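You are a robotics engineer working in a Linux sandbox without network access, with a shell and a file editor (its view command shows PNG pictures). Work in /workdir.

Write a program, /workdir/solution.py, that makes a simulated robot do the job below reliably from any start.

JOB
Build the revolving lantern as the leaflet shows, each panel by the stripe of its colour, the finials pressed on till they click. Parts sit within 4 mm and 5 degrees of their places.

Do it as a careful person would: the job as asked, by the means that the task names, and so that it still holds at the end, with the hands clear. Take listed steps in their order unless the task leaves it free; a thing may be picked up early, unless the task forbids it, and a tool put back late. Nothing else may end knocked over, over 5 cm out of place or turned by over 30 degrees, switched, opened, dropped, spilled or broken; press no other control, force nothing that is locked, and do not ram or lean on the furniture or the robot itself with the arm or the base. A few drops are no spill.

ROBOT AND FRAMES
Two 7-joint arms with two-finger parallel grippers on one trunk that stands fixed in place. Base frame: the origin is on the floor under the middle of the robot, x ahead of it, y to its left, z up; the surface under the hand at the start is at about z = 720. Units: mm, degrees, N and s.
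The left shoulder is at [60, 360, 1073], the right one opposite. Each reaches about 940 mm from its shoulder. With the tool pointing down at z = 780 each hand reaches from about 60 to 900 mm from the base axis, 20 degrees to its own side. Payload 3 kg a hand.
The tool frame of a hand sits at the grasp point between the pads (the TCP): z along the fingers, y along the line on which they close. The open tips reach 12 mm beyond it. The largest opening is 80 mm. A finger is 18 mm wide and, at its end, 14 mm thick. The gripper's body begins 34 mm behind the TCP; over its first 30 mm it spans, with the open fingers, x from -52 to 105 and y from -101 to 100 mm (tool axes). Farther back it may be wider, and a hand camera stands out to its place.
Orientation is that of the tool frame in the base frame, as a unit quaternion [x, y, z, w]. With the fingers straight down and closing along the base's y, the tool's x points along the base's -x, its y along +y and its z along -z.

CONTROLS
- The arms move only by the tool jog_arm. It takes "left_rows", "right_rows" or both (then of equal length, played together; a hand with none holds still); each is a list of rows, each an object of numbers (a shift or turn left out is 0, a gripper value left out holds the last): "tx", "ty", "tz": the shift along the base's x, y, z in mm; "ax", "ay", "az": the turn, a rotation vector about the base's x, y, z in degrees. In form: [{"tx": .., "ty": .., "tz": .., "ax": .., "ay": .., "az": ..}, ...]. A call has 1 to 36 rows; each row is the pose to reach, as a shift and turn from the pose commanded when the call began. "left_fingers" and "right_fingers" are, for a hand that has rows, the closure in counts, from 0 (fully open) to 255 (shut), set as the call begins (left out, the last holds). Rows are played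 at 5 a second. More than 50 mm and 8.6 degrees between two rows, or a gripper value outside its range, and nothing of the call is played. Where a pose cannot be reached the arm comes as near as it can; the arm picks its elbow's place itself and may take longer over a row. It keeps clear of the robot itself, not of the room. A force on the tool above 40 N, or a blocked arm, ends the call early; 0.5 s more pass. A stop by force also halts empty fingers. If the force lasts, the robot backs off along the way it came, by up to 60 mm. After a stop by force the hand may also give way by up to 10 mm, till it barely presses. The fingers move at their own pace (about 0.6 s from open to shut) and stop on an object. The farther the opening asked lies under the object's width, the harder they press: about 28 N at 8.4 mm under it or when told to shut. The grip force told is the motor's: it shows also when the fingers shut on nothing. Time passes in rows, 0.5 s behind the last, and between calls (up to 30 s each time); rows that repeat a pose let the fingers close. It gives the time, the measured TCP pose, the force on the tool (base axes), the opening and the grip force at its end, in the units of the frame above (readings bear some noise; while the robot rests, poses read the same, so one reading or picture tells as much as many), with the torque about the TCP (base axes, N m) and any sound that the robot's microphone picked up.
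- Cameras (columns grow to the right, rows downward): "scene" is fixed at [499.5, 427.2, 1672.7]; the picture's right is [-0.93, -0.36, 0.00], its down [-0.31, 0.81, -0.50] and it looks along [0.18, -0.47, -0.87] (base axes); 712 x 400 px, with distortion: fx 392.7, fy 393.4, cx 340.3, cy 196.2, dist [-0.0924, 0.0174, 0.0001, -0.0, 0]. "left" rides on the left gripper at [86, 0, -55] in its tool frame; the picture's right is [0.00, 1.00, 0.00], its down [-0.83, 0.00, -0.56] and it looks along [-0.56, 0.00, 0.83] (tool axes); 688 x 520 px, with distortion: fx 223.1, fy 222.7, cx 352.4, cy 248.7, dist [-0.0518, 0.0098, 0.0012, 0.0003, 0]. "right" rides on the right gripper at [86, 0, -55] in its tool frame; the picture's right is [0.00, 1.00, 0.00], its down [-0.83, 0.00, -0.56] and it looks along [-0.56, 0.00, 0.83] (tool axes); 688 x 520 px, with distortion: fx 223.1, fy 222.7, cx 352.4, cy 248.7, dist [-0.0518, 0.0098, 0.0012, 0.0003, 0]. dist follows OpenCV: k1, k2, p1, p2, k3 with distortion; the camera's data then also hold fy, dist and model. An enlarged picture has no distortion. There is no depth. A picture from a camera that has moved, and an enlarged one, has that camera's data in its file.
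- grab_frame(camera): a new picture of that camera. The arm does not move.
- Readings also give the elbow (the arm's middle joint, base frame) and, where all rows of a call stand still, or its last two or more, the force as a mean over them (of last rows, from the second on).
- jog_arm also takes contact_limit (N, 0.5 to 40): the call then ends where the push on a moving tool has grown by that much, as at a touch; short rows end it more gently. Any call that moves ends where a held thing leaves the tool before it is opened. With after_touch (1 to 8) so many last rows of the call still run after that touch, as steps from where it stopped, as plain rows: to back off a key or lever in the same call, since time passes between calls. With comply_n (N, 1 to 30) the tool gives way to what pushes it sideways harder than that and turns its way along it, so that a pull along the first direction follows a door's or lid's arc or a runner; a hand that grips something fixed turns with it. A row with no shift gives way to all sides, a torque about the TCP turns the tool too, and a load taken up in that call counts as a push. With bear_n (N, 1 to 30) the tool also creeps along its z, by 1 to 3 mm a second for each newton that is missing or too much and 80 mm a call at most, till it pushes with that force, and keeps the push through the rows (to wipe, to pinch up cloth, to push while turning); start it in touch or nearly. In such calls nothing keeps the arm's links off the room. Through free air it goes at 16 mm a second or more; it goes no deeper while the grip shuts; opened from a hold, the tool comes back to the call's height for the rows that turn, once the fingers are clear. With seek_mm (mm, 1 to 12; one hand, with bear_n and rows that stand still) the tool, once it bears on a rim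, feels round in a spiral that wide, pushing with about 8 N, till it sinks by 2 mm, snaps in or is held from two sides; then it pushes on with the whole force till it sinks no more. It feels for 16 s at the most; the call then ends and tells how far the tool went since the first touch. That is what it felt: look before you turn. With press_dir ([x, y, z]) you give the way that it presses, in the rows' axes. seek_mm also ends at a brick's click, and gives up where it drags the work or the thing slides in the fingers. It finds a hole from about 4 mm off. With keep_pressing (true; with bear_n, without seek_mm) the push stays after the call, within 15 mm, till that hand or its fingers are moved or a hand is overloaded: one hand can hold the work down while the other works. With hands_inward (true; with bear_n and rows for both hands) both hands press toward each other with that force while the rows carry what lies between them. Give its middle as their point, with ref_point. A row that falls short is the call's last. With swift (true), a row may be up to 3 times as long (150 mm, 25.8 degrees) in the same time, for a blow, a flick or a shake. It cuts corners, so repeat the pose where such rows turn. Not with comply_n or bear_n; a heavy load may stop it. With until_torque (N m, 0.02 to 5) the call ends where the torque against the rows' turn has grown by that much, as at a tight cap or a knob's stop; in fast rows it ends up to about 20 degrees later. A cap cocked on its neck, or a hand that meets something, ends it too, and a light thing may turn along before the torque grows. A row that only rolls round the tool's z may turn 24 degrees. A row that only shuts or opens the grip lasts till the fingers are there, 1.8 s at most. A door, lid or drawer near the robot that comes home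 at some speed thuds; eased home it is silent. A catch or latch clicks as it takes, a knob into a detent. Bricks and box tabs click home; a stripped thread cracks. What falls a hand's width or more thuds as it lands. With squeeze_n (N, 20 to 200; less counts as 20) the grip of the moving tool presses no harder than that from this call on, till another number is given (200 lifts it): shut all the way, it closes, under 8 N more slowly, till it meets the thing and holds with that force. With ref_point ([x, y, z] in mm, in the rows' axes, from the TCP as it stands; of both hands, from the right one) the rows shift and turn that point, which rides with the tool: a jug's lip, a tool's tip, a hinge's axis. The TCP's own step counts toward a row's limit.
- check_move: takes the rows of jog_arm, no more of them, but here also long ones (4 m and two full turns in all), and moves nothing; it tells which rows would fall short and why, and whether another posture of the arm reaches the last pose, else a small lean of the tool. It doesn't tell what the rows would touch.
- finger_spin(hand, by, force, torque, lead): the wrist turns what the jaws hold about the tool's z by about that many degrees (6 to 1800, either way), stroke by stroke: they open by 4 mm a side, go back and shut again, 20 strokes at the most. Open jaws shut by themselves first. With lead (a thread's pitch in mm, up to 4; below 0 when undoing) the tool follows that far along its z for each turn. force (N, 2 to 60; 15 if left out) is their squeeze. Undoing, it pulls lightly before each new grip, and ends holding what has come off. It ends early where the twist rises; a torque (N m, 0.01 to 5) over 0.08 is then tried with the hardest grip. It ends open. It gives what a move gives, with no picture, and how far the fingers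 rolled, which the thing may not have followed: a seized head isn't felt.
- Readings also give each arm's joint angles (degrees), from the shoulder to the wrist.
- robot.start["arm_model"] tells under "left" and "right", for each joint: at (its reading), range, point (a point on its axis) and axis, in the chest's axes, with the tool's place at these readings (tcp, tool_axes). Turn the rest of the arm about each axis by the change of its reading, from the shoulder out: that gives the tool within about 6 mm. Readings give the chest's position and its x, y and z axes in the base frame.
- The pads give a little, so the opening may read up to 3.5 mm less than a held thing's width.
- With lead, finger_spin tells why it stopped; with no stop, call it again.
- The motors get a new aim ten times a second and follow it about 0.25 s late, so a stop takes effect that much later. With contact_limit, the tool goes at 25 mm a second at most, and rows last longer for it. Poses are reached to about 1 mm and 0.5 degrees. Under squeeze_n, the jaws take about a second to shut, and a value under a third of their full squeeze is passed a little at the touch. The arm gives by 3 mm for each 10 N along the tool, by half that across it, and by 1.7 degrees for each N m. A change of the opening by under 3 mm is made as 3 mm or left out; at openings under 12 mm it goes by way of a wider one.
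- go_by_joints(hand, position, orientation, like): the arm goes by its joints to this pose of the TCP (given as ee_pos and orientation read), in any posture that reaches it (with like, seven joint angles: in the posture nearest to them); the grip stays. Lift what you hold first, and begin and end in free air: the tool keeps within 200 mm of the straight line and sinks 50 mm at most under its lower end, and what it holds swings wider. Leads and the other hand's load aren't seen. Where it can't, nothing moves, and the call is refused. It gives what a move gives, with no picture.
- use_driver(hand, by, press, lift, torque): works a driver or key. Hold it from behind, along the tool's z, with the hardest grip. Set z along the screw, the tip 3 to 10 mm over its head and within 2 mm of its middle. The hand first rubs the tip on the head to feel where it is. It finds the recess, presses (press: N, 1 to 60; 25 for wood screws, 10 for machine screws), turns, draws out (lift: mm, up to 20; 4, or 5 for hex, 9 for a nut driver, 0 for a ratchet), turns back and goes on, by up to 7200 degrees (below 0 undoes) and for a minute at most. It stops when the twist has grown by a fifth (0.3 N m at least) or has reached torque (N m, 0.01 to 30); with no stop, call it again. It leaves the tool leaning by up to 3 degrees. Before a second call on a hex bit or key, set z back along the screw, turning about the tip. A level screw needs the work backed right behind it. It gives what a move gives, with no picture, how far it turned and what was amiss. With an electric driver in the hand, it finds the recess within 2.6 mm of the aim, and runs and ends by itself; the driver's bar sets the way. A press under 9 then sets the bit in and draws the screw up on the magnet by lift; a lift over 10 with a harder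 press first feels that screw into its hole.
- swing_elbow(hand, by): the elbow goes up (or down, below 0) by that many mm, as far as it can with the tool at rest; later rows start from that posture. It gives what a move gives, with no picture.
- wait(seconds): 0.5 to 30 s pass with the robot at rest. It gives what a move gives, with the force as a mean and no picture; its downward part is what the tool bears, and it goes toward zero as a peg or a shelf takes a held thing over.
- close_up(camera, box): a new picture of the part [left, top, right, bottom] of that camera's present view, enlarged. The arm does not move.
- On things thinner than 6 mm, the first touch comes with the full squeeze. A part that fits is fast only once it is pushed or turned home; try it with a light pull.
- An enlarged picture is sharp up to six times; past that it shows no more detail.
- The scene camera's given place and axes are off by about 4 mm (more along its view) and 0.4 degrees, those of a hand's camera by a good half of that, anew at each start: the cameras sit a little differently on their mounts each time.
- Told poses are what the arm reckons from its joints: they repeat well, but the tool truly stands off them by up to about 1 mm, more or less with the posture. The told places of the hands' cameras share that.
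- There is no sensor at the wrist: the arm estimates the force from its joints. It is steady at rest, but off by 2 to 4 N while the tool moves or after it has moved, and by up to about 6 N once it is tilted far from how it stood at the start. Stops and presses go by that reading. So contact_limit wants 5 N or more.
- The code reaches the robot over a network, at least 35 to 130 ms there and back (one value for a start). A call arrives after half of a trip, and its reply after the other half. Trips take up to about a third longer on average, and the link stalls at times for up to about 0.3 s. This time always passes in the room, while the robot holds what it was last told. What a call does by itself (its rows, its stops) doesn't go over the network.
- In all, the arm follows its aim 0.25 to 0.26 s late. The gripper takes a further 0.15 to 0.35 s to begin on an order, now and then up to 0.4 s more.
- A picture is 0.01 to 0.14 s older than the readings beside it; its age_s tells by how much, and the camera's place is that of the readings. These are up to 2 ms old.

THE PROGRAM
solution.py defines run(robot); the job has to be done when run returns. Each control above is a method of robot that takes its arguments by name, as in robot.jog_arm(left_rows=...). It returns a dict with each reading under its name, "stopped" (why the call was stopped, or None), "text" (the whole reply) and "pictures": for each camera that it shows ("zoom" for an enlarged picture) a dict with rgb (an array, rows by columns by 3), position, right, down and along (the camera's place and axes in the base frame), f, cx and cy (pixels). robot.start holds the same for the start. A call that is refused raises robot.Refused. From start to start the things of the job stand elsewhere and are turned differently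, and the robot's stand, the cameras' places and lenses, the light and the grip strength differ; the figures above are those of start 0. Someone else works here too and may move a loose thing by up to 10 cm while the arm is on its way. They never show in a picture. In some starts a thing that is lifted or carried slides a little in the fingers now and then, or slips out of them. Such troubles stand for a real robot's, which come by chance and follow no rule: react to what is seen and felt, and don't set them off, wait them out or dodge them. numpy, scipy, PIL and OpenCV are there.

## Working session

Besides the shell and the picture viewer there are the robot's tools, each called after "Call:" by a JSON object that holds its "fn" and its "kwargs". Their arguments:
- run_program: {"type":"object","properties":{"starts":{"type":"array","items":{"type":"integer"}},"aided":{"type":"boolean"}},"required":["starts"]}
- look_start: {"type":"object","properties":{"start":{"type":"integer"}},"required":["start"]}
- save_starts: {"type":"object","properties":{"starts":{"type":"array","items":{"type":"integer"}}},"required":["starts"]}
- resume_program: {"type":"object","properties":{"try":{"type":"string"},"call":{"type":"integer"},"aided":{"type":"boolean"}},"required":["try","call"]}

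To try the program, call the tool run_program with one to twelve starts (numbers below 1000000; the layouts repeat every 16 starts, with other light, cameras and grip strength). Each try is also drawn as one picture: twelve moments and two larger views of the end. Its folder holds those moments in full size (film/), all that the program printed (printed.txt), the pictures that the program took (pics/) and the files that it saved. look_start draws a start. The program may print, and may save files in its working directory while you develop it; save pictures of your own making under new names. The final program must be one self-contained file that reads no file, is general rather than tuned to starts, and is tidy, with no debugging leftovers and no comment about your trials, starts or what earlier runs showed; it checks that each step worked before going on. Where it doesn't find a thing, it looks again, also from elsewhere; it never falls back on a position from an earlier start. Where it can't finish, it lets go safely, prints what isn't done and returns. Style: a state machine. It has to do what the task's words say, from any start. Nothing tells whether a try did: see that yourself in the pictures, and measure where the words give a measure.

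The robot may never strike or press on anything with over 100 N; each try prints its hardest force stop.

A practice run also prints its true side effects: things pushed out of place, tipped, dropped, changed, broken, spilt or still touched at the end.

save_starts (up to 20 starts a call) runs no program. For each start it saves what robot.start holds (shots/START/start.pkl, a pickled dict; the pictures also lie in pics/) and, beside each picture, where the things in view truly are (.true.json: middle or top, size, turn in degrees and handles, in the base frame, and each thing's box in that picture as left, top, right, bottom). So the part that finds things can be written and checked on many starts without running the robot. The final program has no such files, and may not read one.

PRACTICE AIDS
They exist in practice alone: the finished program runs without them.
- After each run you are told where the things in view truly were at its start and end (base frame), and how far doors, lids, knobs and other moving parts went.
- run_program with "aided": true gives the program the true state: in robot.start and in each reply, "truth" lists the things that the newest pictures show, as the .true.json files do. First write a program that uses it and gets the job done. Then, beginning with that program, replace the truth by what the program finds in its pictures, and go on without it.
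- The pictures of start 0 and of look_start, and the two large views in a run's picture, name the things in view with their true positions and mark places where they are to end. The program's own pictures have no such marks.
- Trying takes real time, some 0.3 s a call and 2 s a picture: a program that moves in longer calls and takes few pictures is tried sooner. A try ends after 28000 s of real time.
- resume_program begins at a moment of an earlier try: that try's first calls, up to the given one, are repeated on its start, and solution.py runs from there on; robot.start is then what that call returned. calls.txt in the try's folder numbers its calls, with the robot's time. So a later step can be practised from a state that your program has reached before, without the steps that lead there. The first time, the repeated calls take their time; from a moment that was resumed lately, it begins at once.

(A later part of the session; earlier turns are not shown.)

View /workdir/m0.png

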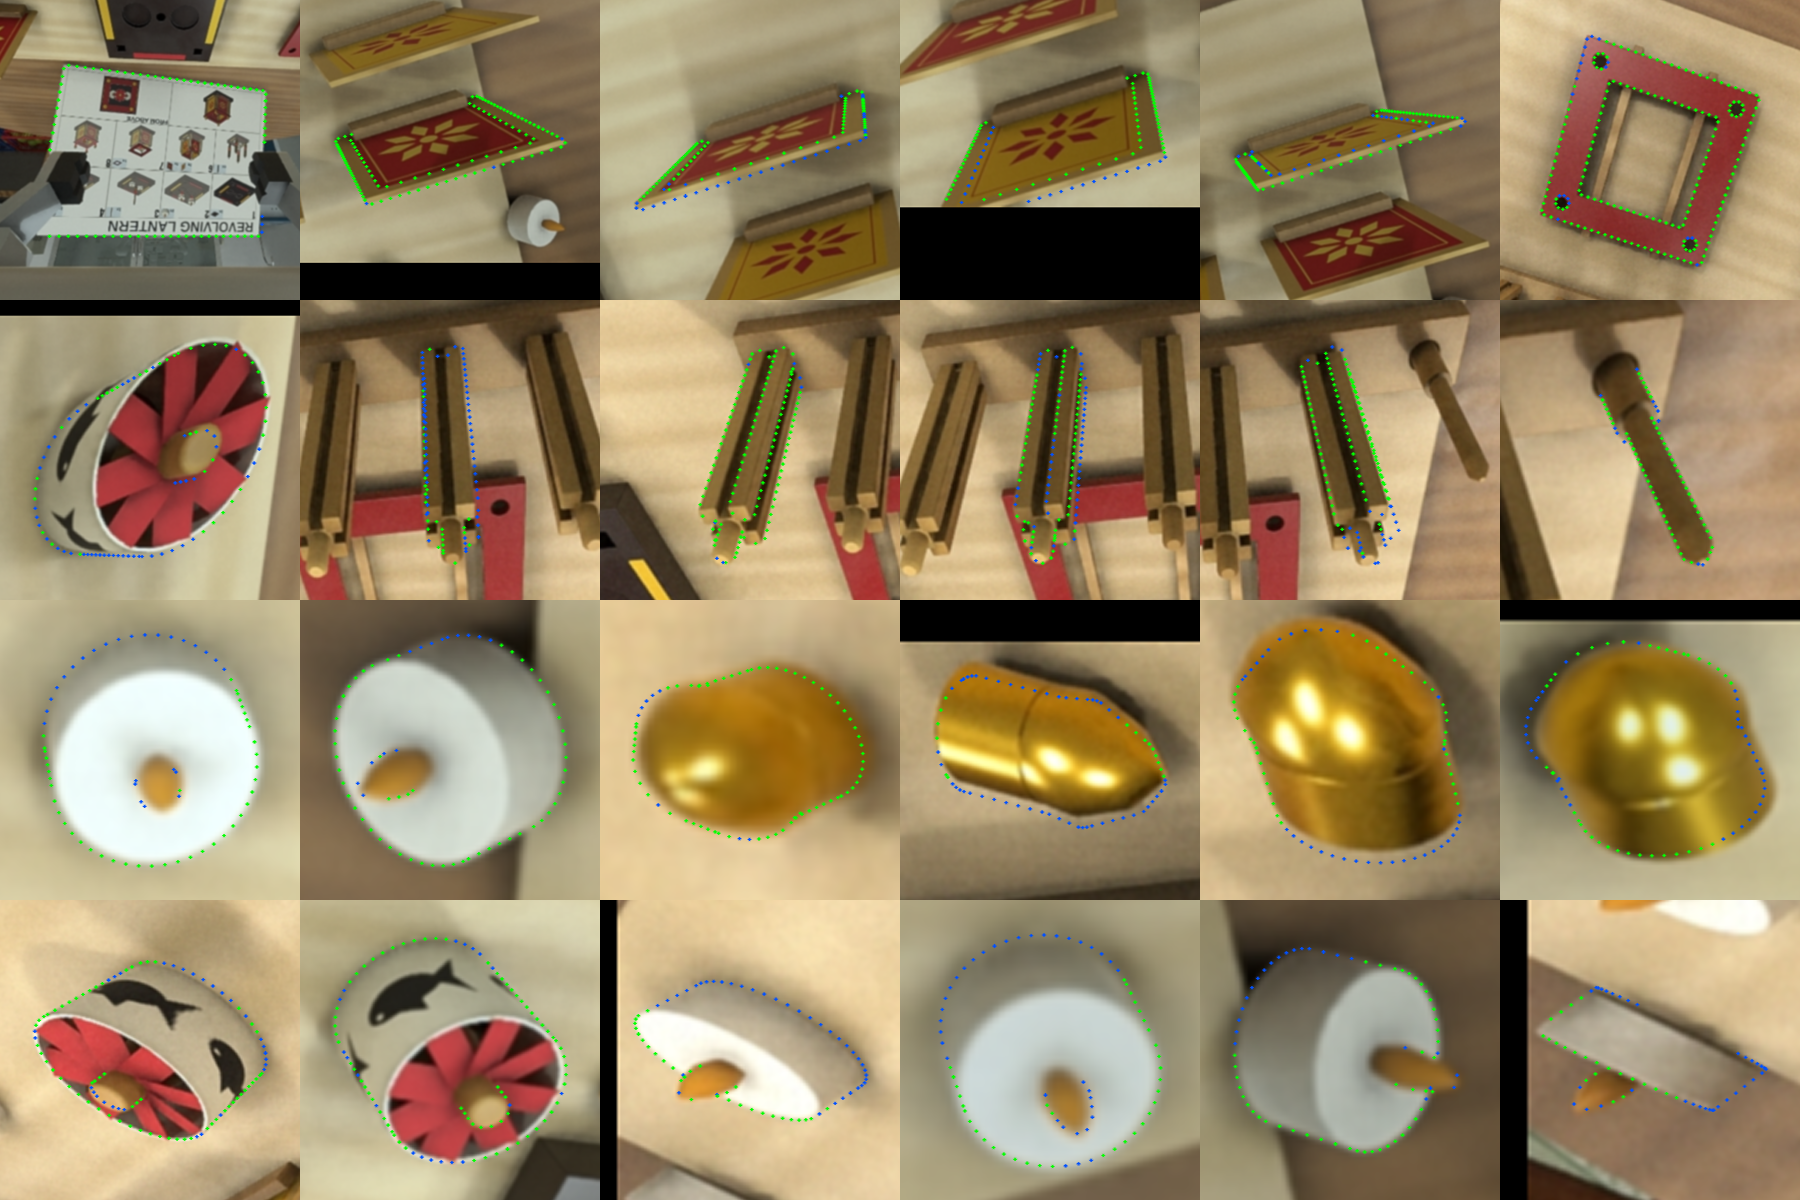

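```bash
cd /workdir && wc -l src/*.py dev/*.py && cat src/a_geometry.py src/b_arm.py
```

```text
   199 src/a_geometry.py
   152 src/b_arm.py
   278 src/c_parts.py
   308 src/d_vision.py
   263 src/e_motion.py
   138 src/f_scene.py
    49 dev/col1.py
    27 dev/collect1.py
    27 dev/collect2.py
    42 dev/collect3.py
    18 dev/e1.py
    35 dev/e2.py
    30 dev/e3.py
    30 dev/e4.py
    42 dev/e5.py
    40 dev/f1.py
    33 dev/k1.py
    54 dev/lib0.py
    21 dev/m1.py
    17 dev/m2.py
    31 dev/m3.py
    65 dev/meas.py
    11 dev/mont.py
    35 dev/off.py
    14 dev/ortho.py
     7 dev/showD.py
    23 dev/v1.py
  1989 total
"""Builds the revolving lantern of the leaflet with two arms and their hand cameras."""
import itertools
import math

import cv2
import numpy as np
from scipy.spatial.transform import Rotation

# ----------------------------------------------------------------------------------------------
# Geometry. Lengths are in mm, angles in degrees, poses are 4 x 4 matrices.
# ----------------------------------------------------------------------------------------------
UP = np.array([0.0, 0.0, 1.0])
TOOL_DOWN = np.diag([-1.0, 1.0, -1.0])


def turn(vector):
    """The rotation matrix of a rotation vector."""
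    return cv2.Rodrigues(np.radians(np.asarray(vector, float)))[0]


def turn_vector(matrix):
    return np.degrees(Rotation.from_matrix(matrix).as_rotvec())


def pose(position=(0, 0, 0), rotation=None):
    result = np.eye(4)
    result[:3, 3] = position
    if rotation is not None:
        result[:3, :3] = rotation
    return result


def flat_pose(x, y, z, yaw=0.0):
    return pose((x, y, z), turn((0, 0, yaw)))


def inverse(frame):
    return pose(-frame[:3, :3].T @ frame[:3, 3], frame[:3, :3].T)


def apply(frame, points):
    return np.asarray(points, float) @ frame[:3, :3].T + frame[:3, 3]


def shifted(frame, by):
    return pose(frame[:3, 3] + by, frame[:3, :3])


def between(start, end, share):
    spin = turn_vector(end[:3, :3] @ start[:3, :3].T)
    return pose(start[:3, 3] + share * (end[:3, 3] - start[:3, 3]),
                turn(share * spin) @ start[:3, :3])


def distance(a, b):
    return float(np.linalg.norm(a[:3, 3] - b[:3, 3]))


def angle_between(a, b):
    return float(np.linalg.norm(turn_vector(a[:3, :3] @ b[:3, :3].T)))


def unit(vector):
    return np.asarray(vector, float) / (np.linalg.norm(vector) + 1e-12)


def heading(vector):
    return math.degrees(math.atan2(vector[1], vector[0]))


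def yaw_of(frame):
    return heading(frame[:3, 0])


def tilt_of(frame):
    return math.degrees(math.acos(np.clip(frame[2, 2], -1, 1)))


def wrapped(angle, period=360.0):
    return (angle + period / 2) % period - period / 2


def aligning(a, b):
    """The shortest rotation that takes the direction a to the direction b."""
    axis, cosine = np.cross(a, b), float(np.dot(a, b))
    if np.linalg.norm(axis) < 1e-9:
        return np.eye(3) if cosine > 0 else turn(180 * unit(np.cross(a, (0.6, 0.8, 0.1))))
    return turn(unit(axis) * math.degrees(math.atan2(np.linalg.norm(axis), cosine)))


def tool_rotation(towards, lean, spin=0.0, roll=0.0):
    """A tool that leans from straight down towards a heading.

    With spin 0 its camera is under it, with spin 180 on top; roll tips the closing line."""
    return (turn((0, 0, towards)) @ turn((roll, 0, 0)) @ turn((0, -lean, 0))
            @ turn((0, 0, spin)) @ TOOL_DOWN)


def circle(count):
    angles = np.linspace(0, 2 * np.pi, count, endpoint=False)
    return np.c_[np.cos(angles), np.sin(angles), np.zeros(count)]


class Solid:
    """A box or an upright cylinder in the frame of the thing that it belongs to."""

    def __init__(self, frame, half, is_round=False):
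        self.frame, self.half, self.is_round = frame, np.asarray(half, float), is_round
        self.reach = float(np.linalg.norm(self.half))

    def moved(self, frame):
        return Solid(frame @ self.frame, self.half, self.is_round)

    def gap(self, points):
        """The signed distance of each point from the surface."""
        local = (points - self.frame[:3, 3]) @ self.frame[:3, :3]
        if self.is_round:
            over = np.stack([np.hypot(local[:, 0], local[:, 1]) - self.half[0],
                             np.abs(local[:, 2]) - self.half[2]], 1)
        else:
            over = np.abs(local) - self.half
        return np.sqrt((np.maximum(over, 0) ** 2).sum(1)) + np.minimum(over.max(1), 0)

    def hides(self, eye, points, grown=0.0):
        """Which of the points lie behind this solid as seen from the eye."""
        start = (eye - self.frame[:3, 3]) @ self.frame[:3, :3]
        way = (points - eye) @ self.frame[:3, :3]
        way = np.where(np.abs(way) < 1e-9, 1e-9, way)
        half = self.half + grown
        one, other = (-half - start) / way, (half - start) / way
        enter, leave = np.minimum(one, other).max(1), np.maximum(one, other).min(1)
        if self.is_round:
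            square = (way[:, :2] ** 2).sum(1)
            middle = -(way[:, :2] @ start[:2]) / square
            spread = middle ** 2 - (start[:2] @ start[:2] - half[0] ** 2) / square
            spread = np.sqrt(np.maximum(spread, 0))
            enter, leave = np.maximum(enter, middle - spread), np.minimum(leave, middle + spread)
        return (enter < leave) & (enter < 1) & (leave > 0)

    def outline(self, grown):
        """Points whose convex hull is the solid, grown by a margin."""
        across = (circle(12) if self.is_round
                  else np.array([(x, y, 0) for x in (-1, 0, 1) for y in (-1, 0, 1)]))
        points = np.vstack([across + z * UP for z in (-1, 0, 1)])
        return apply(self.frame, points * (self.half + grown))

    def skin(self, spacing):
        """Points on the surface, at most the spacing apart."""
        def ticks(half):
            return np.linspace(-half, half, math.ceil(2 * half / spacing) + 1)

        if self.is_round:
            radius = self.half[0]
            rings = [(radius, z) for z in ticks(self.half[2])]
            rings += [(r, side * self.half[2]) for side in (-1, 1)
                      for r in np.arange(radius - spacing, 0, -spacing)]
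            points = [r * circle(max(6, math.ceil(6.3 * r / spacing))) + z * UP for r, z in rings]
            return apply(self.frame, np.vstack(points))
        grid = np.stack(np.meshgrid(*[ticks(half) for half in self.half]), -1).reshape(-1, 3)
        return apply(self.frame, grid[(np.abs(grid) > self.half - 1e-6).any(1)])


def box(x, y, z):
    """A box from the ranges that it spans."""
    spans = np.array([x, y, z], float)
    return Solid(pose(spans.mean(1)), np.abs(spans[:, 1] - spans[:, 0]) / 2)


def cylinder(radius, z):
    return Solid(pose((0, 0, (z[0] + z[1]) / 2)), (radius, radius, abs(z[1] - z[0]) / 2), True)


def least_gap(points, solids, radii=0.0):
    """The least distance between the balls around the points and the solids."""
    low, high = points.min(0), points.max(0)
    margin, least = np.max(radii) + 40.0, 40.0
    for solid in solids:
        middle = solid.frame[:3, 3]
        extent = np.abs(solid.frame[:3, :3]) @ solid.half + margin
        if (middle + extent > low).all() and (middle - extent < high).all():
            least = min(least, float((solid.gap(points) - radii).min()))
    return least


def hidden(eye, points, solids, grown=0.0):
    """Which of the points some solid hides from the eye."""
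    result = np.zeros(len(points), bool)
    if not len(points):
        return result
    middle = points.mean(0)
    way, spread = middle - eye, float(np.linalg.norm(points - middle, axis=1).max())
    for solid in solids:
        offset = solid.frame[:3, 3] - eye
        share = min(max(offset @ way / (way @ way), 0.0), 1.0)
        if np.linalg.norm(offset - share * way) < solid.reach + spread + 2:
            result |= solid.hides(eye, points, grown)
    return result


# ----------------------------------------------------------------------------------------------
# The shape and the kinematics of an arm.
# ----------------------------------------------------------------------------------------------
FINGER_TIP = 12.0          # how far the pads reach beyond the TCP
PAD_MIDDLE = 3.0           # where the middle of the pads lies along the tool
WRIST_BACK = 207.0         # from the TCP back to the level of the wrist
WRIST_ASIDE = 88.0         # from the tool's axis to the middle of the wrist
WRIST_REACH = 715.0        # from the shoulder to the wrist, a little short of full stretch
PALM = [box((-17, 17), (-98, 98), (-44, -34)), box((-23, 23), (-101, 101), (-68, -42)),
        box((-29, 29), (-104, 101), (-100, -68)), box((-52, -28), (-14, 14), (-83, -41)),
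        box((28, 55), (-7, 7), (-96, -70)), box((55, 75), (-7, 7), (-84, -58)),
        cylinder(45, (-160, -106)), box((-36, 36), (20, 88), (-148, -106)),
        box((-12, 12), (-106, -30), (-116, -100))]
CAMERA_BODY = box((72, 107), (-21, 21), (-77, -38))
PALM_SKIN = np.vstack([solid.skin(9.0) for solid in PALM + [CAMERA_BODY]])
PALM_SKIN = PALM_SKIN[np.min([solid.gap(PALM_SKIN) for solid in PALM], 0) > -1.0]


def finger_solids(opening):
    """Both fingers in the tool frame, at an opening."""
    sections = [(9, (0, 14), (-6, 8)), (7, (0, 14), (8, FINGER_TIP)), (9.5, (7, 20), (-15, -6)),
                (10, (11, 26), (-34, -15))]
    return [box((-half, half), side * (opening / 2 + np.array(y)), z)
            for side in (-1, 1) for half, y, z in sections]


FINGER_SKIN = np.vstack([solid.skin(5.0) for solid in finger_solids(0.2)])


def finger_skin(opening):
    return FINGER_SKIN + np.outer(np.sign(FINGER_SKIN[:, 1]), (0, opening / 2, 0))


class Kinematics:
    """Joint angles to poses and back, for many postures at once."""

    def __init__(self, start, hand):
        model = start["arm_model"][hand]
        chest = pose(start["chest position"], np.array(start["chest axes"], float).T)
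        self.zero = np.array(model["at"], float)
        self.limits = np.array(model["range"], float)
        self.points = apply(chest, model["point"])
        self.axes = np.array([chest[:3, :3] @ unit(axis) for axis in model["axis"]])
        axes = Rotation.from_matrix(np.array(model["tool_axes"], float).T).as_matrix()
        self.tool = chest @ pose(model["tcp"], axes)
        self.shoulder = self.points[1]
        self.side = math.copysign(1.0, self.shoulder[1])
        self.crosses = np.array([np.cross(np.eye(3), axis) for axis in self.axes])

    def forward(self, joints):
        """Tool poses, and a point on and the direction of each joint's axis."""
        angles = np.radians(np.atleast_2d(joints) - self.zero)
        rotation, shift = np.tile(np.eye(3), (len(angles), 1, 1)), np.zeros((len(angles), 3))
        points, axes = [], []
        for i, cross in enumerate(self.crosses):
            points.append(rotation @ self.points[i] + shift)
            axes.append(rotation @ self.axes[i])
            angle = angles[:, i, None, None]
            rotation = rotation @ (np.eye(3) + np.sin(angle) * cross
                                   + (1 - np.cos(angle)) * (cross @ cross))
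            shift = points[-1] - rotation @ self.points[i]
        moved = np.tile(np.eye(4), (len(angles), 1, 1))
        moved[:, :3, :3], moved[:, :3, 3] = rotation, shift
        return moved @ self.tool, np.stack(points, 1), np.stack(axes, 1)

    def slack(self, tools):
        """How much farther the arm could stretch at tool poses, at best."""
        way = tools[..., :3, 3] - WRIST_BACK * tools[..., :3, 2] - self.shoulder
        along = (way * tools[..., :3, 2]).sum(-1)
        across = np.sqrt(np.maximum((way * way).sum(-1) - along ** 2, 0.0))
        return WRIST_REACH - np.hypot(along, across - WRIST_ASIDE)

    def within_reach(self, tool):
        """The tool pose, drawn level towards the shoulder as far as the reach needs."""
        for _ in range(6):
            inward = unit((self.shoulder - tool[:3, 3]) * (1, 1, 0))
            tool = shifted(tool, inward * max(0.0, 6.0 - self.slack(tool)))
        return tool

    def solve(self, targets, seeds, rounds=40, settle=0.0):
        """Joints for each target from its seed, and whether the target is reached.

        With settle, the spare joint motion leads the elbow up and away from the joints' ends."""
        joints, scale = np.array(seeds, float), 300.0
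        low, high = self.limits[:, 0] + 4, self.limits[:, 1] - 4
        low[3] = 33.0
        for count in range(rounds + 1):
            tools, points, axes = self.forward(joints)
            twist = targets[:, :3, :3] @ tools[:, :3, :3].transpose(0, 2, 1)
            twist = Rotation.from_matrix(twist).as_rotvec()
            error = np.c_[(targets[:, :3, 3] - tools[:, :3, 3]) / scale, twist]
            size = np.linalg.norm(error, axis=1)
            if count == rounds or (not settle and size.max() < 5e-4):
                return joints, size < 4e-3
            jacobian = np.concatenate(
                [np.cross(axes, tools[:, None, :3, 3] - points) / scale, axes], 2)
            pull = np.zeros_like(joints)
            if settle and count < rounds - 8:
                pull = -settle * ((joints - (low + high) / 2) / (high - low) * 2) ** 5
                pull[:, 2] -= 0.3 * settle * np.radians(joints[:, 2])
            error *= np.minimum(1, 0.5 / (size + 1e-9))[:, None]
            error -= np.einsum("nji,nj->ni", jacobian, pull)
            gram = jacobian.transpose(0, 2, 1) @ jacobian + 1e-3 * np.eye(6)
            step = (jacobian @ np.linalg.solve(gram, error[..., None]))[..., 0] + pull
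            step *= np.minimum(1, 0.5 / (np.abs(step).max(1) + 1e-9))[:, None]
            joints = np.clip(joints + np.degrees(step), low, high)

    def postures(self, target, near=None):
        """The distinct comfortable postures that reach a tool pose."""
        swing = -self.side * heading(target[:3, 3] - self.shoulder)
        seeds = [(swing, 40, 0, 85, wrist, bend, last) for last in (-150, -45, 60)
                 for wrist, bend in ((0, 45), (80, 40), (-80, 40), (0, -10))]
        seeds = ([] if near is None else [near]) + seeds
        joints, reached = self.solve(np.tile(target, (len(seeds), 1, 1)), seeds, settle=0.6)
        found = []
        for posture in joints[reached]:
            upright = abs(posture[2]) < 75 and posture[1] > -45
            if upright and all(np.abs(posture - other).max() > 25 for other in found):
                found.append(posture)
        return found

    def follow(self, joints, waypoints):
        """The postures along straight moves through the waypoints, or None if out of reach."""
        path, start = [np.array(joints, float)], self.forward(joints)[0][0]
        for end in waypoints:
            steps = max(1, math.ceil(max(distance(start, end) / 30, angle_between(start, end) / 8)))
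            for step in range(1, steps + 1):
                joints, reached = self.solve(between(start, end, step / steps)[None], path[-1:], 12)
                if not reached[0] or np.abs(joints[0] - path[-1]).max() > 30:
                    return None
                path.append(joints[0])
            start = end

    def balls(self, joints):
        """Balls that cover the arm from the elbow to the hand: their middles and radii."""
        tools, points, axes = self.forward(joints)
        wrist, elbow, across = points[:, 4], points[:, 3], -axes[:, 5]
        back = axes[:, 4] * np.sign(((elbow - wrist) * axes[:, 4]).sum(1))[:, None]
        along = tools[:, :3, 2]
        neck = tools[:, :3, 3] - WRIST_BACK * along
        rods = [(neck - 50 * along, neck + 50 * along, 47, 5), (neck - 8 * across, wrist, 50, 4),
                (wrist - 8 * across, wrist + 80 * across, 52, 4),
                (wrist + 90 * across + 50 * back, wrist + 70 * across + 160 * back, 42, 4),
                (wrist + 40 * across + 190 * back, wrist + 240 * back, 58, 2),
                (wrist + 290 * back, elbow, 75, 3)]
        middles = [a + (b - a) * share for a, b, _, count in rods
                   for share in np.linspace(0, 1, count)]
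        radii = [radius for _, _, radius, count in rods for _ in range(count)]
        return np.stack(middles, 1), np.array(radii, float)
```

```bash
cd /workdir && cat src/c_parts.py
```

```text
# ----------------------------------------------------------------------------------------------
# The kinds of things. Each has its origin in the middle of its underside and z up its axis.
# ----------------------------------------------------------------------------------------------
TABLE_TOP = 720.0
BOARD_THICKNESS = 12.0
BASE_HEIGHT = 28.0
POST_OFFSET = 58.0         # from the lantern's axis to a post's, along either side
WELL_OFFSET = 31.0
WELL_DEPTH = 6.0
TENON_LENGTH = 20.0
BAR_LENGTH = 120.0         # of the grooved part of a post
PEG_LENGTH = 18.0
SPINDLE_DEPTH = 22.0       # how far the spindle's foot sinks into the base
CAROUSEL_LIFT = 44.0       # how high the carousel's rim hangs over the base
CROWN_THICKNESS = 8.0
LEAFLET_SLOPE = 65.0
ANY, DARK, WHITE, RED, YELLOW, WOOD, PALE = range(7)
CORNERS = [(1, 1), (-1, 1), (-1, -1), (1, -1)]


def edgelets(points, tangents, first, second, outward, colour):
    """Rows that each describe a short piece of an edge.

    It shows where just one of the faces with the normals first and second is turned to the eye.
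    The colour lies on the side that outward points away from."""
    return np.hstack([np.broadcast_to(column, np.shape(points))
                      for column in (points, tangents, first, second, outward)]
                     + [np.full((len(points), 1), colour)])


def spaced(start, end, spacing):
    start, end = np.array(start, float), np.array(end, float)
    count = max(1, round(np.linalg.norm(end - start) / spacing))
    return start + np.outer((np.arange(count) + 0.5) / count, end - start)


def box_edges(solid, spacing, colour):
    rows = []
    for along in range(3):
        tangent, one, other = np.roll(solid.frame[:3, :3].T, -along, 0)
        half = np.roll(solid.half, -along)
        for a, b in CORNERS:
            middle = solid.frame[:3, 3] + a * half[1] * one + b * half[2] * other
            points = spaced(middle - half[0] * tangent, middle + half[0] * tangent, spacing)
            rows.append(edgelets(points, tangent, a * one, b * other, a * one + b * other, colour))
    return np.vstack(rows)


def lathe_edges(profile, spacing, colour, facets=48):
    """The edges of a turned body whose profile runs up its outside as (radius, height)."""
    radial, rows = circle(facets), []
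    around = np.cross(UP, radial)
    profile = np.array(profile, float)
    slopes = [unit(step) for step in np.diff(profile, axis=0)]
    normals = [radial * dh - UP * dr for dr, dh in slopes]
    before, after = (turn((0, 0, sign * 180 / facets)).T for sign in (-1, 1))
    for i, (dr, dh) in enumerate(slopes):
        if abs(dh) > 0.1:
            rows += [edgelets(radial * r + UP * h, radial * dr + UP * dh, normals[i] @ before,
                              normals[i] @ after, normals[i], colour)
                     for r, h in spaced(profile[i], profile[i + 1], spacing)]
        if i and slopes[i - 1][0] * dh > slopes[i - 1][1] * dr:
            r, h = profile[i]
            rim = edgelets(radial * r + UP * h, around, normals[i - 1], normals[i],
                           normals[i - 1] + normals[i], colour)
            rows.append(rim[::max(1, round(spacing * facets / (6.3 * r)))])
    return np.vstack(rows)


def ring_mark(middle, radius, spacing, colour, facing=UP):
    """The border of a round patch or hole in a level face."""
    radial = circle(max(8, round(6.3 * radius / spacing)))
    return edgelets(middle + radius * radial, np.cross(UP, radial), facing, 0.0, radial, colour)


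def frame_mark(middle, across, along, spacing, colour, inside=True):
    """The border of a rectangle with these half sides, seen from where their product points."""
    middle, across, along = (np.array(vector, float) for vector in (middle, across, along))
    facing = unit(np.cross(across, along))
    return np.vstack([edgelets(spaced(middle + out - side, middle + out + side, spacing),
                               unit(side), facing, 0.0, unit(out) * (1 if inside else -1), colour)
                      for out, side in ((across, along), (-across, along),
                                        (along, across), (-along, across))])


def spots(colour, xs, ys, zs):
    """Rows of a point and the colour that shows there."""
    return np.array([(x, y, z, colour) for x in xs for y in ys for z in zs], float)


def ring_spots(colour, radius, height, count=8):
    return np.c_[circle(count) * radius + UP * height, np.full(count, colour)]


class Grip:
    """A way to hold a thing: the tool's pose in the thing's frame, and what speaks against it."""

    def __init__(self, tool, width, penalty):
        self.tool, self.width, self.penalty = tool, width, penalty


def grips(width, holds, leans, rolls=(0,), penalty=0.0):
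    """Grips that close along the thing's y; each hold is a point for the pads and its penalty."""
    result = []
    for (point, extra), lean, roll, spin in itertools.product(holds, leans, rolls, (0, 180)):
        rotation = tool_rotation(0, lean, spin, roll)
        cost = penalty + extra + 0.05 * abs(lean) + 0.2 * abs(roll) + spin / 180
        if lean or not spin:
            result.append(Grip(pose(point - PAD_MIDDLE * rotation[:, 2], rotation), width, cost))
    return result


class Kind:
    """What is known of a kind of thing.

    Turns tells how many turns about z leave it the same. It is sought where the colours of its
    inner spots show and those of its outer ones don't. Rests are its poses on a level support."""

    def __init__(self, name, solids, edges=(), turns=1, inner=(), outer=(), rests=None, ways=()):
        self.name, self.solids, self.turns = name, solids, turns
        self.is_round = turns > 4
        self.edges = np.vstack(edges) if edges else None
        self.inner = np.vstack(inner) if inner else None
        self.outer = np.vstack(outer) if outer else None
        self.rests = rests or [np.eye(4)]
        self.grips = sorted(ways, key=lambda grip: grip.penalty)
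        self.symmetries = np.array([flat_pose(0, 0, 0, 360 * i / turns) for i in range(turns)])
        self.skin = np.vstack([solid.skin(max(6.0, solid.reach / 10)) for solid in solids])
        self.middle = (self.skin.min(0) + self.skin.max(0)) / 2
        self.radius = float(np.linalg.norm(self.skin - self.middle, axis=1).max())


def lying(radius, length, tilt=90.0):
    """The rest pose of a long thing on its side, with its middle over the origin."""
    return pose((-length / 2, 0, radius), turn((0, tilt, 0)))


def make_board():
    slab = box((-162, 162), (-421, 421), (0, BOARD_THICKNESS))
    return Kind("board", [slab], [frame_mark(UP * BOARD_THICKNESS, (162, 0, 0), (0, 421, 0), 20, PALE)],
                turns=2)


def make_leaflet():
    leaning = pose(rotation=turn((0, 90 - LEAFLET_SLOPE, 0)))
    sheet = box((0, 2), (-210, 210), (0, 297)).moved(leaning)
    backing = box((2, 40), (-210, 210), (0, 297)).moved(leaning)
    inner = spots(WHITE, [0], np.linspace(-200, 200, 9), (8, 40, 100))
    outer = np.vstack([spots(WHITE, [0], (-222, 222), (100, 150, 200)),
                       spots(WHITE, [-16], np.linspace(-200, 200, 9), [-6])])
    for rows in (inner, outer):
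        rows[:, :3] = apply(leaning, rows[:, :3])
    return Kind("leaflet", [sheet, backing], [box_edges(sheet, 15, WHITE)], 1, [inner], [outer])


def make_base():
    top = BASE_HEIGHT
    block = box((-80, 80), (-80, 80), (0, top))
    edges = [box_edges(block, 8, ANY), ring_mark(UP * top, 6.3, 3, DARK)]
    inner, outer = [], []
    for side in (-1, 1):
        edges += [frame_mark((71 * side, 0, top), (5, 0, 0), (0, 40, 0), 4, RED),
                  frame_mark((0, 71 * side, top), (40, 0, 0), (0, 5, 0), 4, YELLOW)]
        along = np.linspace(-34, 34, 5)
        inner += [spots(RED, [71 * side], along, [top]), spots(YELLOW, along, [71 * side], [top])]
        outer += [spots(RED, [50 * side], along, [top]), spots(YELLOW, along, [50 * side], [top])]
    edges += [frame_mark((POST_OFFSET * x, POST_OFFSET * y, top), (6.4, 0, 0), (0, 6.4, 0), 4, DARK)
              for x, y in CORNERS]
    return Kind("base", [block], edges, 2, inner, outer)


def make_tea_light():
    edges = [lathe_edges([(0, 0), (17.5, 0), (17.5, 18), (0, 18)], 3, WHITE),
             lathe_edges([(3.3, 21), (3.8, 24), (3.0, 29), (0.6, 34)], 3, YELLOW)]
    holds = [((x, 0, h), abs(x) / 3 + abs(h - 16) / 3) for x in (0, -5, 5) for h in (16, 19)]
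    ways = grips(35, holds, (-10, 0, 10, 20, 30, 40), (0, -10, 10))
    return Kind("tea light", [cylinder(17.5, (0, 18)), cylinder(3, (18, 33))], edges, 36,
                [ring_spots(WHITE, 12, 14)], [ring_spots(WHITE, 27, 14)],
                [np.eye(4), lying(17.5, 18)], ways)


def make_spindle():
    edges = [lathe_edges([(0, 0), (5.2, 0), (6, 1), (6, 46), (3.8, 46), (3.8, 112), (0.7, 118),
                          (0, 118)], 3, WOOD)]
    heights = (34, 42, 58, 74, 90, 106)
    return Kind("spindle", [cylinder(6, (0, 46)), cylinder(3.8, (46, 113)), cylinder(1, (113, 118))],
                edges, 24, [spots(WOOD, [0], [0], heights)],
                [ring_spots(WOOD, 9, height, 4) for height in heights[2:]],
                [np.eye(4), lying(6, 118)],
                grips(7.6, [((0, 0, 94), 0)], range(0, 71, 10)))


def make_carousel():
    edges = [lathe_edges([(0, 0), (28.5, 0), (28.5, 56), (0, 56)], 4, ANY),
             lathe_edges([(6.4, 58), (6.4, 67), (5.4, 68), (0, 68)], 3, WOOD)]
    holds = [((x, 0, h), abs(x) / 2 + (h - 66) / 2) for x in (0, -4, 4) for h in (66.5, 68, 69.5)]
    return Kind("carousel", [cylinder(28.5, (0, 56)), cylinder(6.4, (56, 68))], edges, 36,
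                [ring_spots(RED, 18, 54)], [ring_spots(RED, 40, 54)], [np.eye(4), lying(28.5, 56)],
                grips(12.8, holds, (-10, 0, 10, 20, 30, 40)))


def make_post():
    top = TENON_LENGTH + BAR_LENGTH
    bars = [box((2.5 * x, 9.5 * x), (2.5 * y, 9.5 * y), (TENON_LENGTH, top)) for x, y in CORNERS]
    tenon = box((-6, 6), (-6, 6), (0, TENON_LENGTH))
    core = box((-5, 5), (-5, 5), (TENON_LENGTH, top))
    end = top + PEG_LENGTH
    edges = [box_edges(bar, 5, WOOD) for bar in bars] + [
        box_edges(tenon, 3, WOOD), lathe_edges([(4.1, top), (4.1, end - 3), (2.45, end), (0, end)], 3, WOOD)]
    heights = (40, 80, 120, 136)
    return Kind("post", bars + [tenon, core, cylinder(4.1, (top, end))], edges, 4,
                [spots(WOOD, (-5, 5), (-5, 5), heights)],
                [ring_spots(WOOD, 22, height, 6) for height in heights[1:]],
                [np.eye(4), lying(9.5, end)], grips(19, [((0, 0, 127), 0)], range(0, 71, 10)))


def make_panel(name, colour):
    sheet = box((-52, 52), (-1.5, 1.5), (0, 118))
    edges = [box_edges(sheet, 5, WOOD)]
    edges += [frame_mark((0, 1.5 * side, 59), (-42.5 * side, 0, 0), (0, 0, 50), 8, colour)
              for side in (-1, 1)]
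    inner = [spots(colour, (-31, 31), [0], (30, 44, 76, 92)), spots(colour, (-16, 0, 16), [0], [100])]
    outer = [spots(colour, (-60, 60), [0], (44, 76, 100)), spots(colour, (-30, 0, 30), [0], [128]),
             spots(colour, (-30, 0, 30), (-14, 14), [104])]
    holds = [((x, 0, h), abs(x) / 15 + (h - 109) / 2) for x in (0, -20, 20, 38) for h in (109, 113)]
    return Kind(name, [sheet], edges, 2, inner, outer, None, grips(3, holds, (0, 5, 10, 20, 30)))


def make_crown():
    top = CROWN_THICKNESS
    beams = [box((-73, 73), (47, 73), (0, top)).moved(flat_pose(0, 0, 0, 90 * i)) for i in range(4)]
    edges = [box_edges(box((-73, 73), (-73, 73), (0, top)), 6, RED),
             frame_mark(UP * top, (47, 0, 0), (0, 47, 0), 6, RED, inside=False)]
    edges += [ring_mark((POST_OFFSET * x, POST_OFFSET * y, top), 5.8, 4, ANY) for x, y in CORNERS]
    along = (-40, 0, 40)
    inner = [spots(RED, along, (-60, 60), [top]), spots(RED, (-60, 60), along, [top]),
             spots(RED, (-68, 68), (-68, 68), [top])]
    outer = [spots(RED, along, (-84, 84), [top]), spots(RED, (-84, 84), along, [top]),
             spots(RED, (-34, 34), (-34, 0, 34), [top])]
    holds = [((0, y, h), (h - 7) / 2) for y in (-60, 60) for h in (7, 10.5)]
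    return Kind("crown", beams, edges, 4, inner, outer, None, grips(26, holds, range(0, 41, 10)))


def make_finial():
    profile = [(0, 0), (7.5, 0), (8.1, 0.6), (8.2, 11.3), (9, 15.3), (5.2, 22), (0.8, 25), (0, 25)]
    holds = [((0, 0, 15), 0), ((0, 0, 18), 1.5)]
    return Kind("finial", [cylinder(8.1, (0, 17)), cylinder(5, (17, 22)), cylinder(1, (22, 25))],
                [lathe_edges(profile, 1.5, YELLOW)], 36, [spots(YELLOW, (-3, 3), (-3, 3), (6, 14))],
                [ring_spots(YELLOW, 19, 10)], [np.eye(4), lying(8.2, 25, 87)],
                grips(18, holds, range(0, 91, 10)))


BOARD, LEAFLET, BASE = make_board(), make_leaflet(), make_base()
TEA_LIGHT, SPINDLE, CAROUSEL = make_tea_light(), make_spindle(), make_carousel()
POST, CROWN, FINIAL = make_post(), make_crown(), make_finial()
RED_PANEL, YELLOW_PANEL = make_panel("red panel", RED), make_panel("yellow panel", YELLOW)
RAILS = Kind("rails", [box((-40, 40), (2 * side, 11 * side), (0, 19)) for side in (-1, 1)])
RACK = Kind("rack", [cylinder(28, (0, 20))])
TABLE = box((300, 1500), (-1200, 1200), (TABLE_TOP - 200, TABLE_TOP))


class Thing:
    """A thing on the table, where it was last seen or put."""

    def __init__(self, kind, frame):
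        self.kind, self.pose = kind, frame
        self.views = []                # good pictures of it where it is now

    def middle(self):
        return apply(self.pose, self.kind.middle)

    def skin(self):
        return apply(self.pose, self.kind.skin)

    def solids(self):
        return [solid.moved(self.pose) for solid in self.kind.solids]
```

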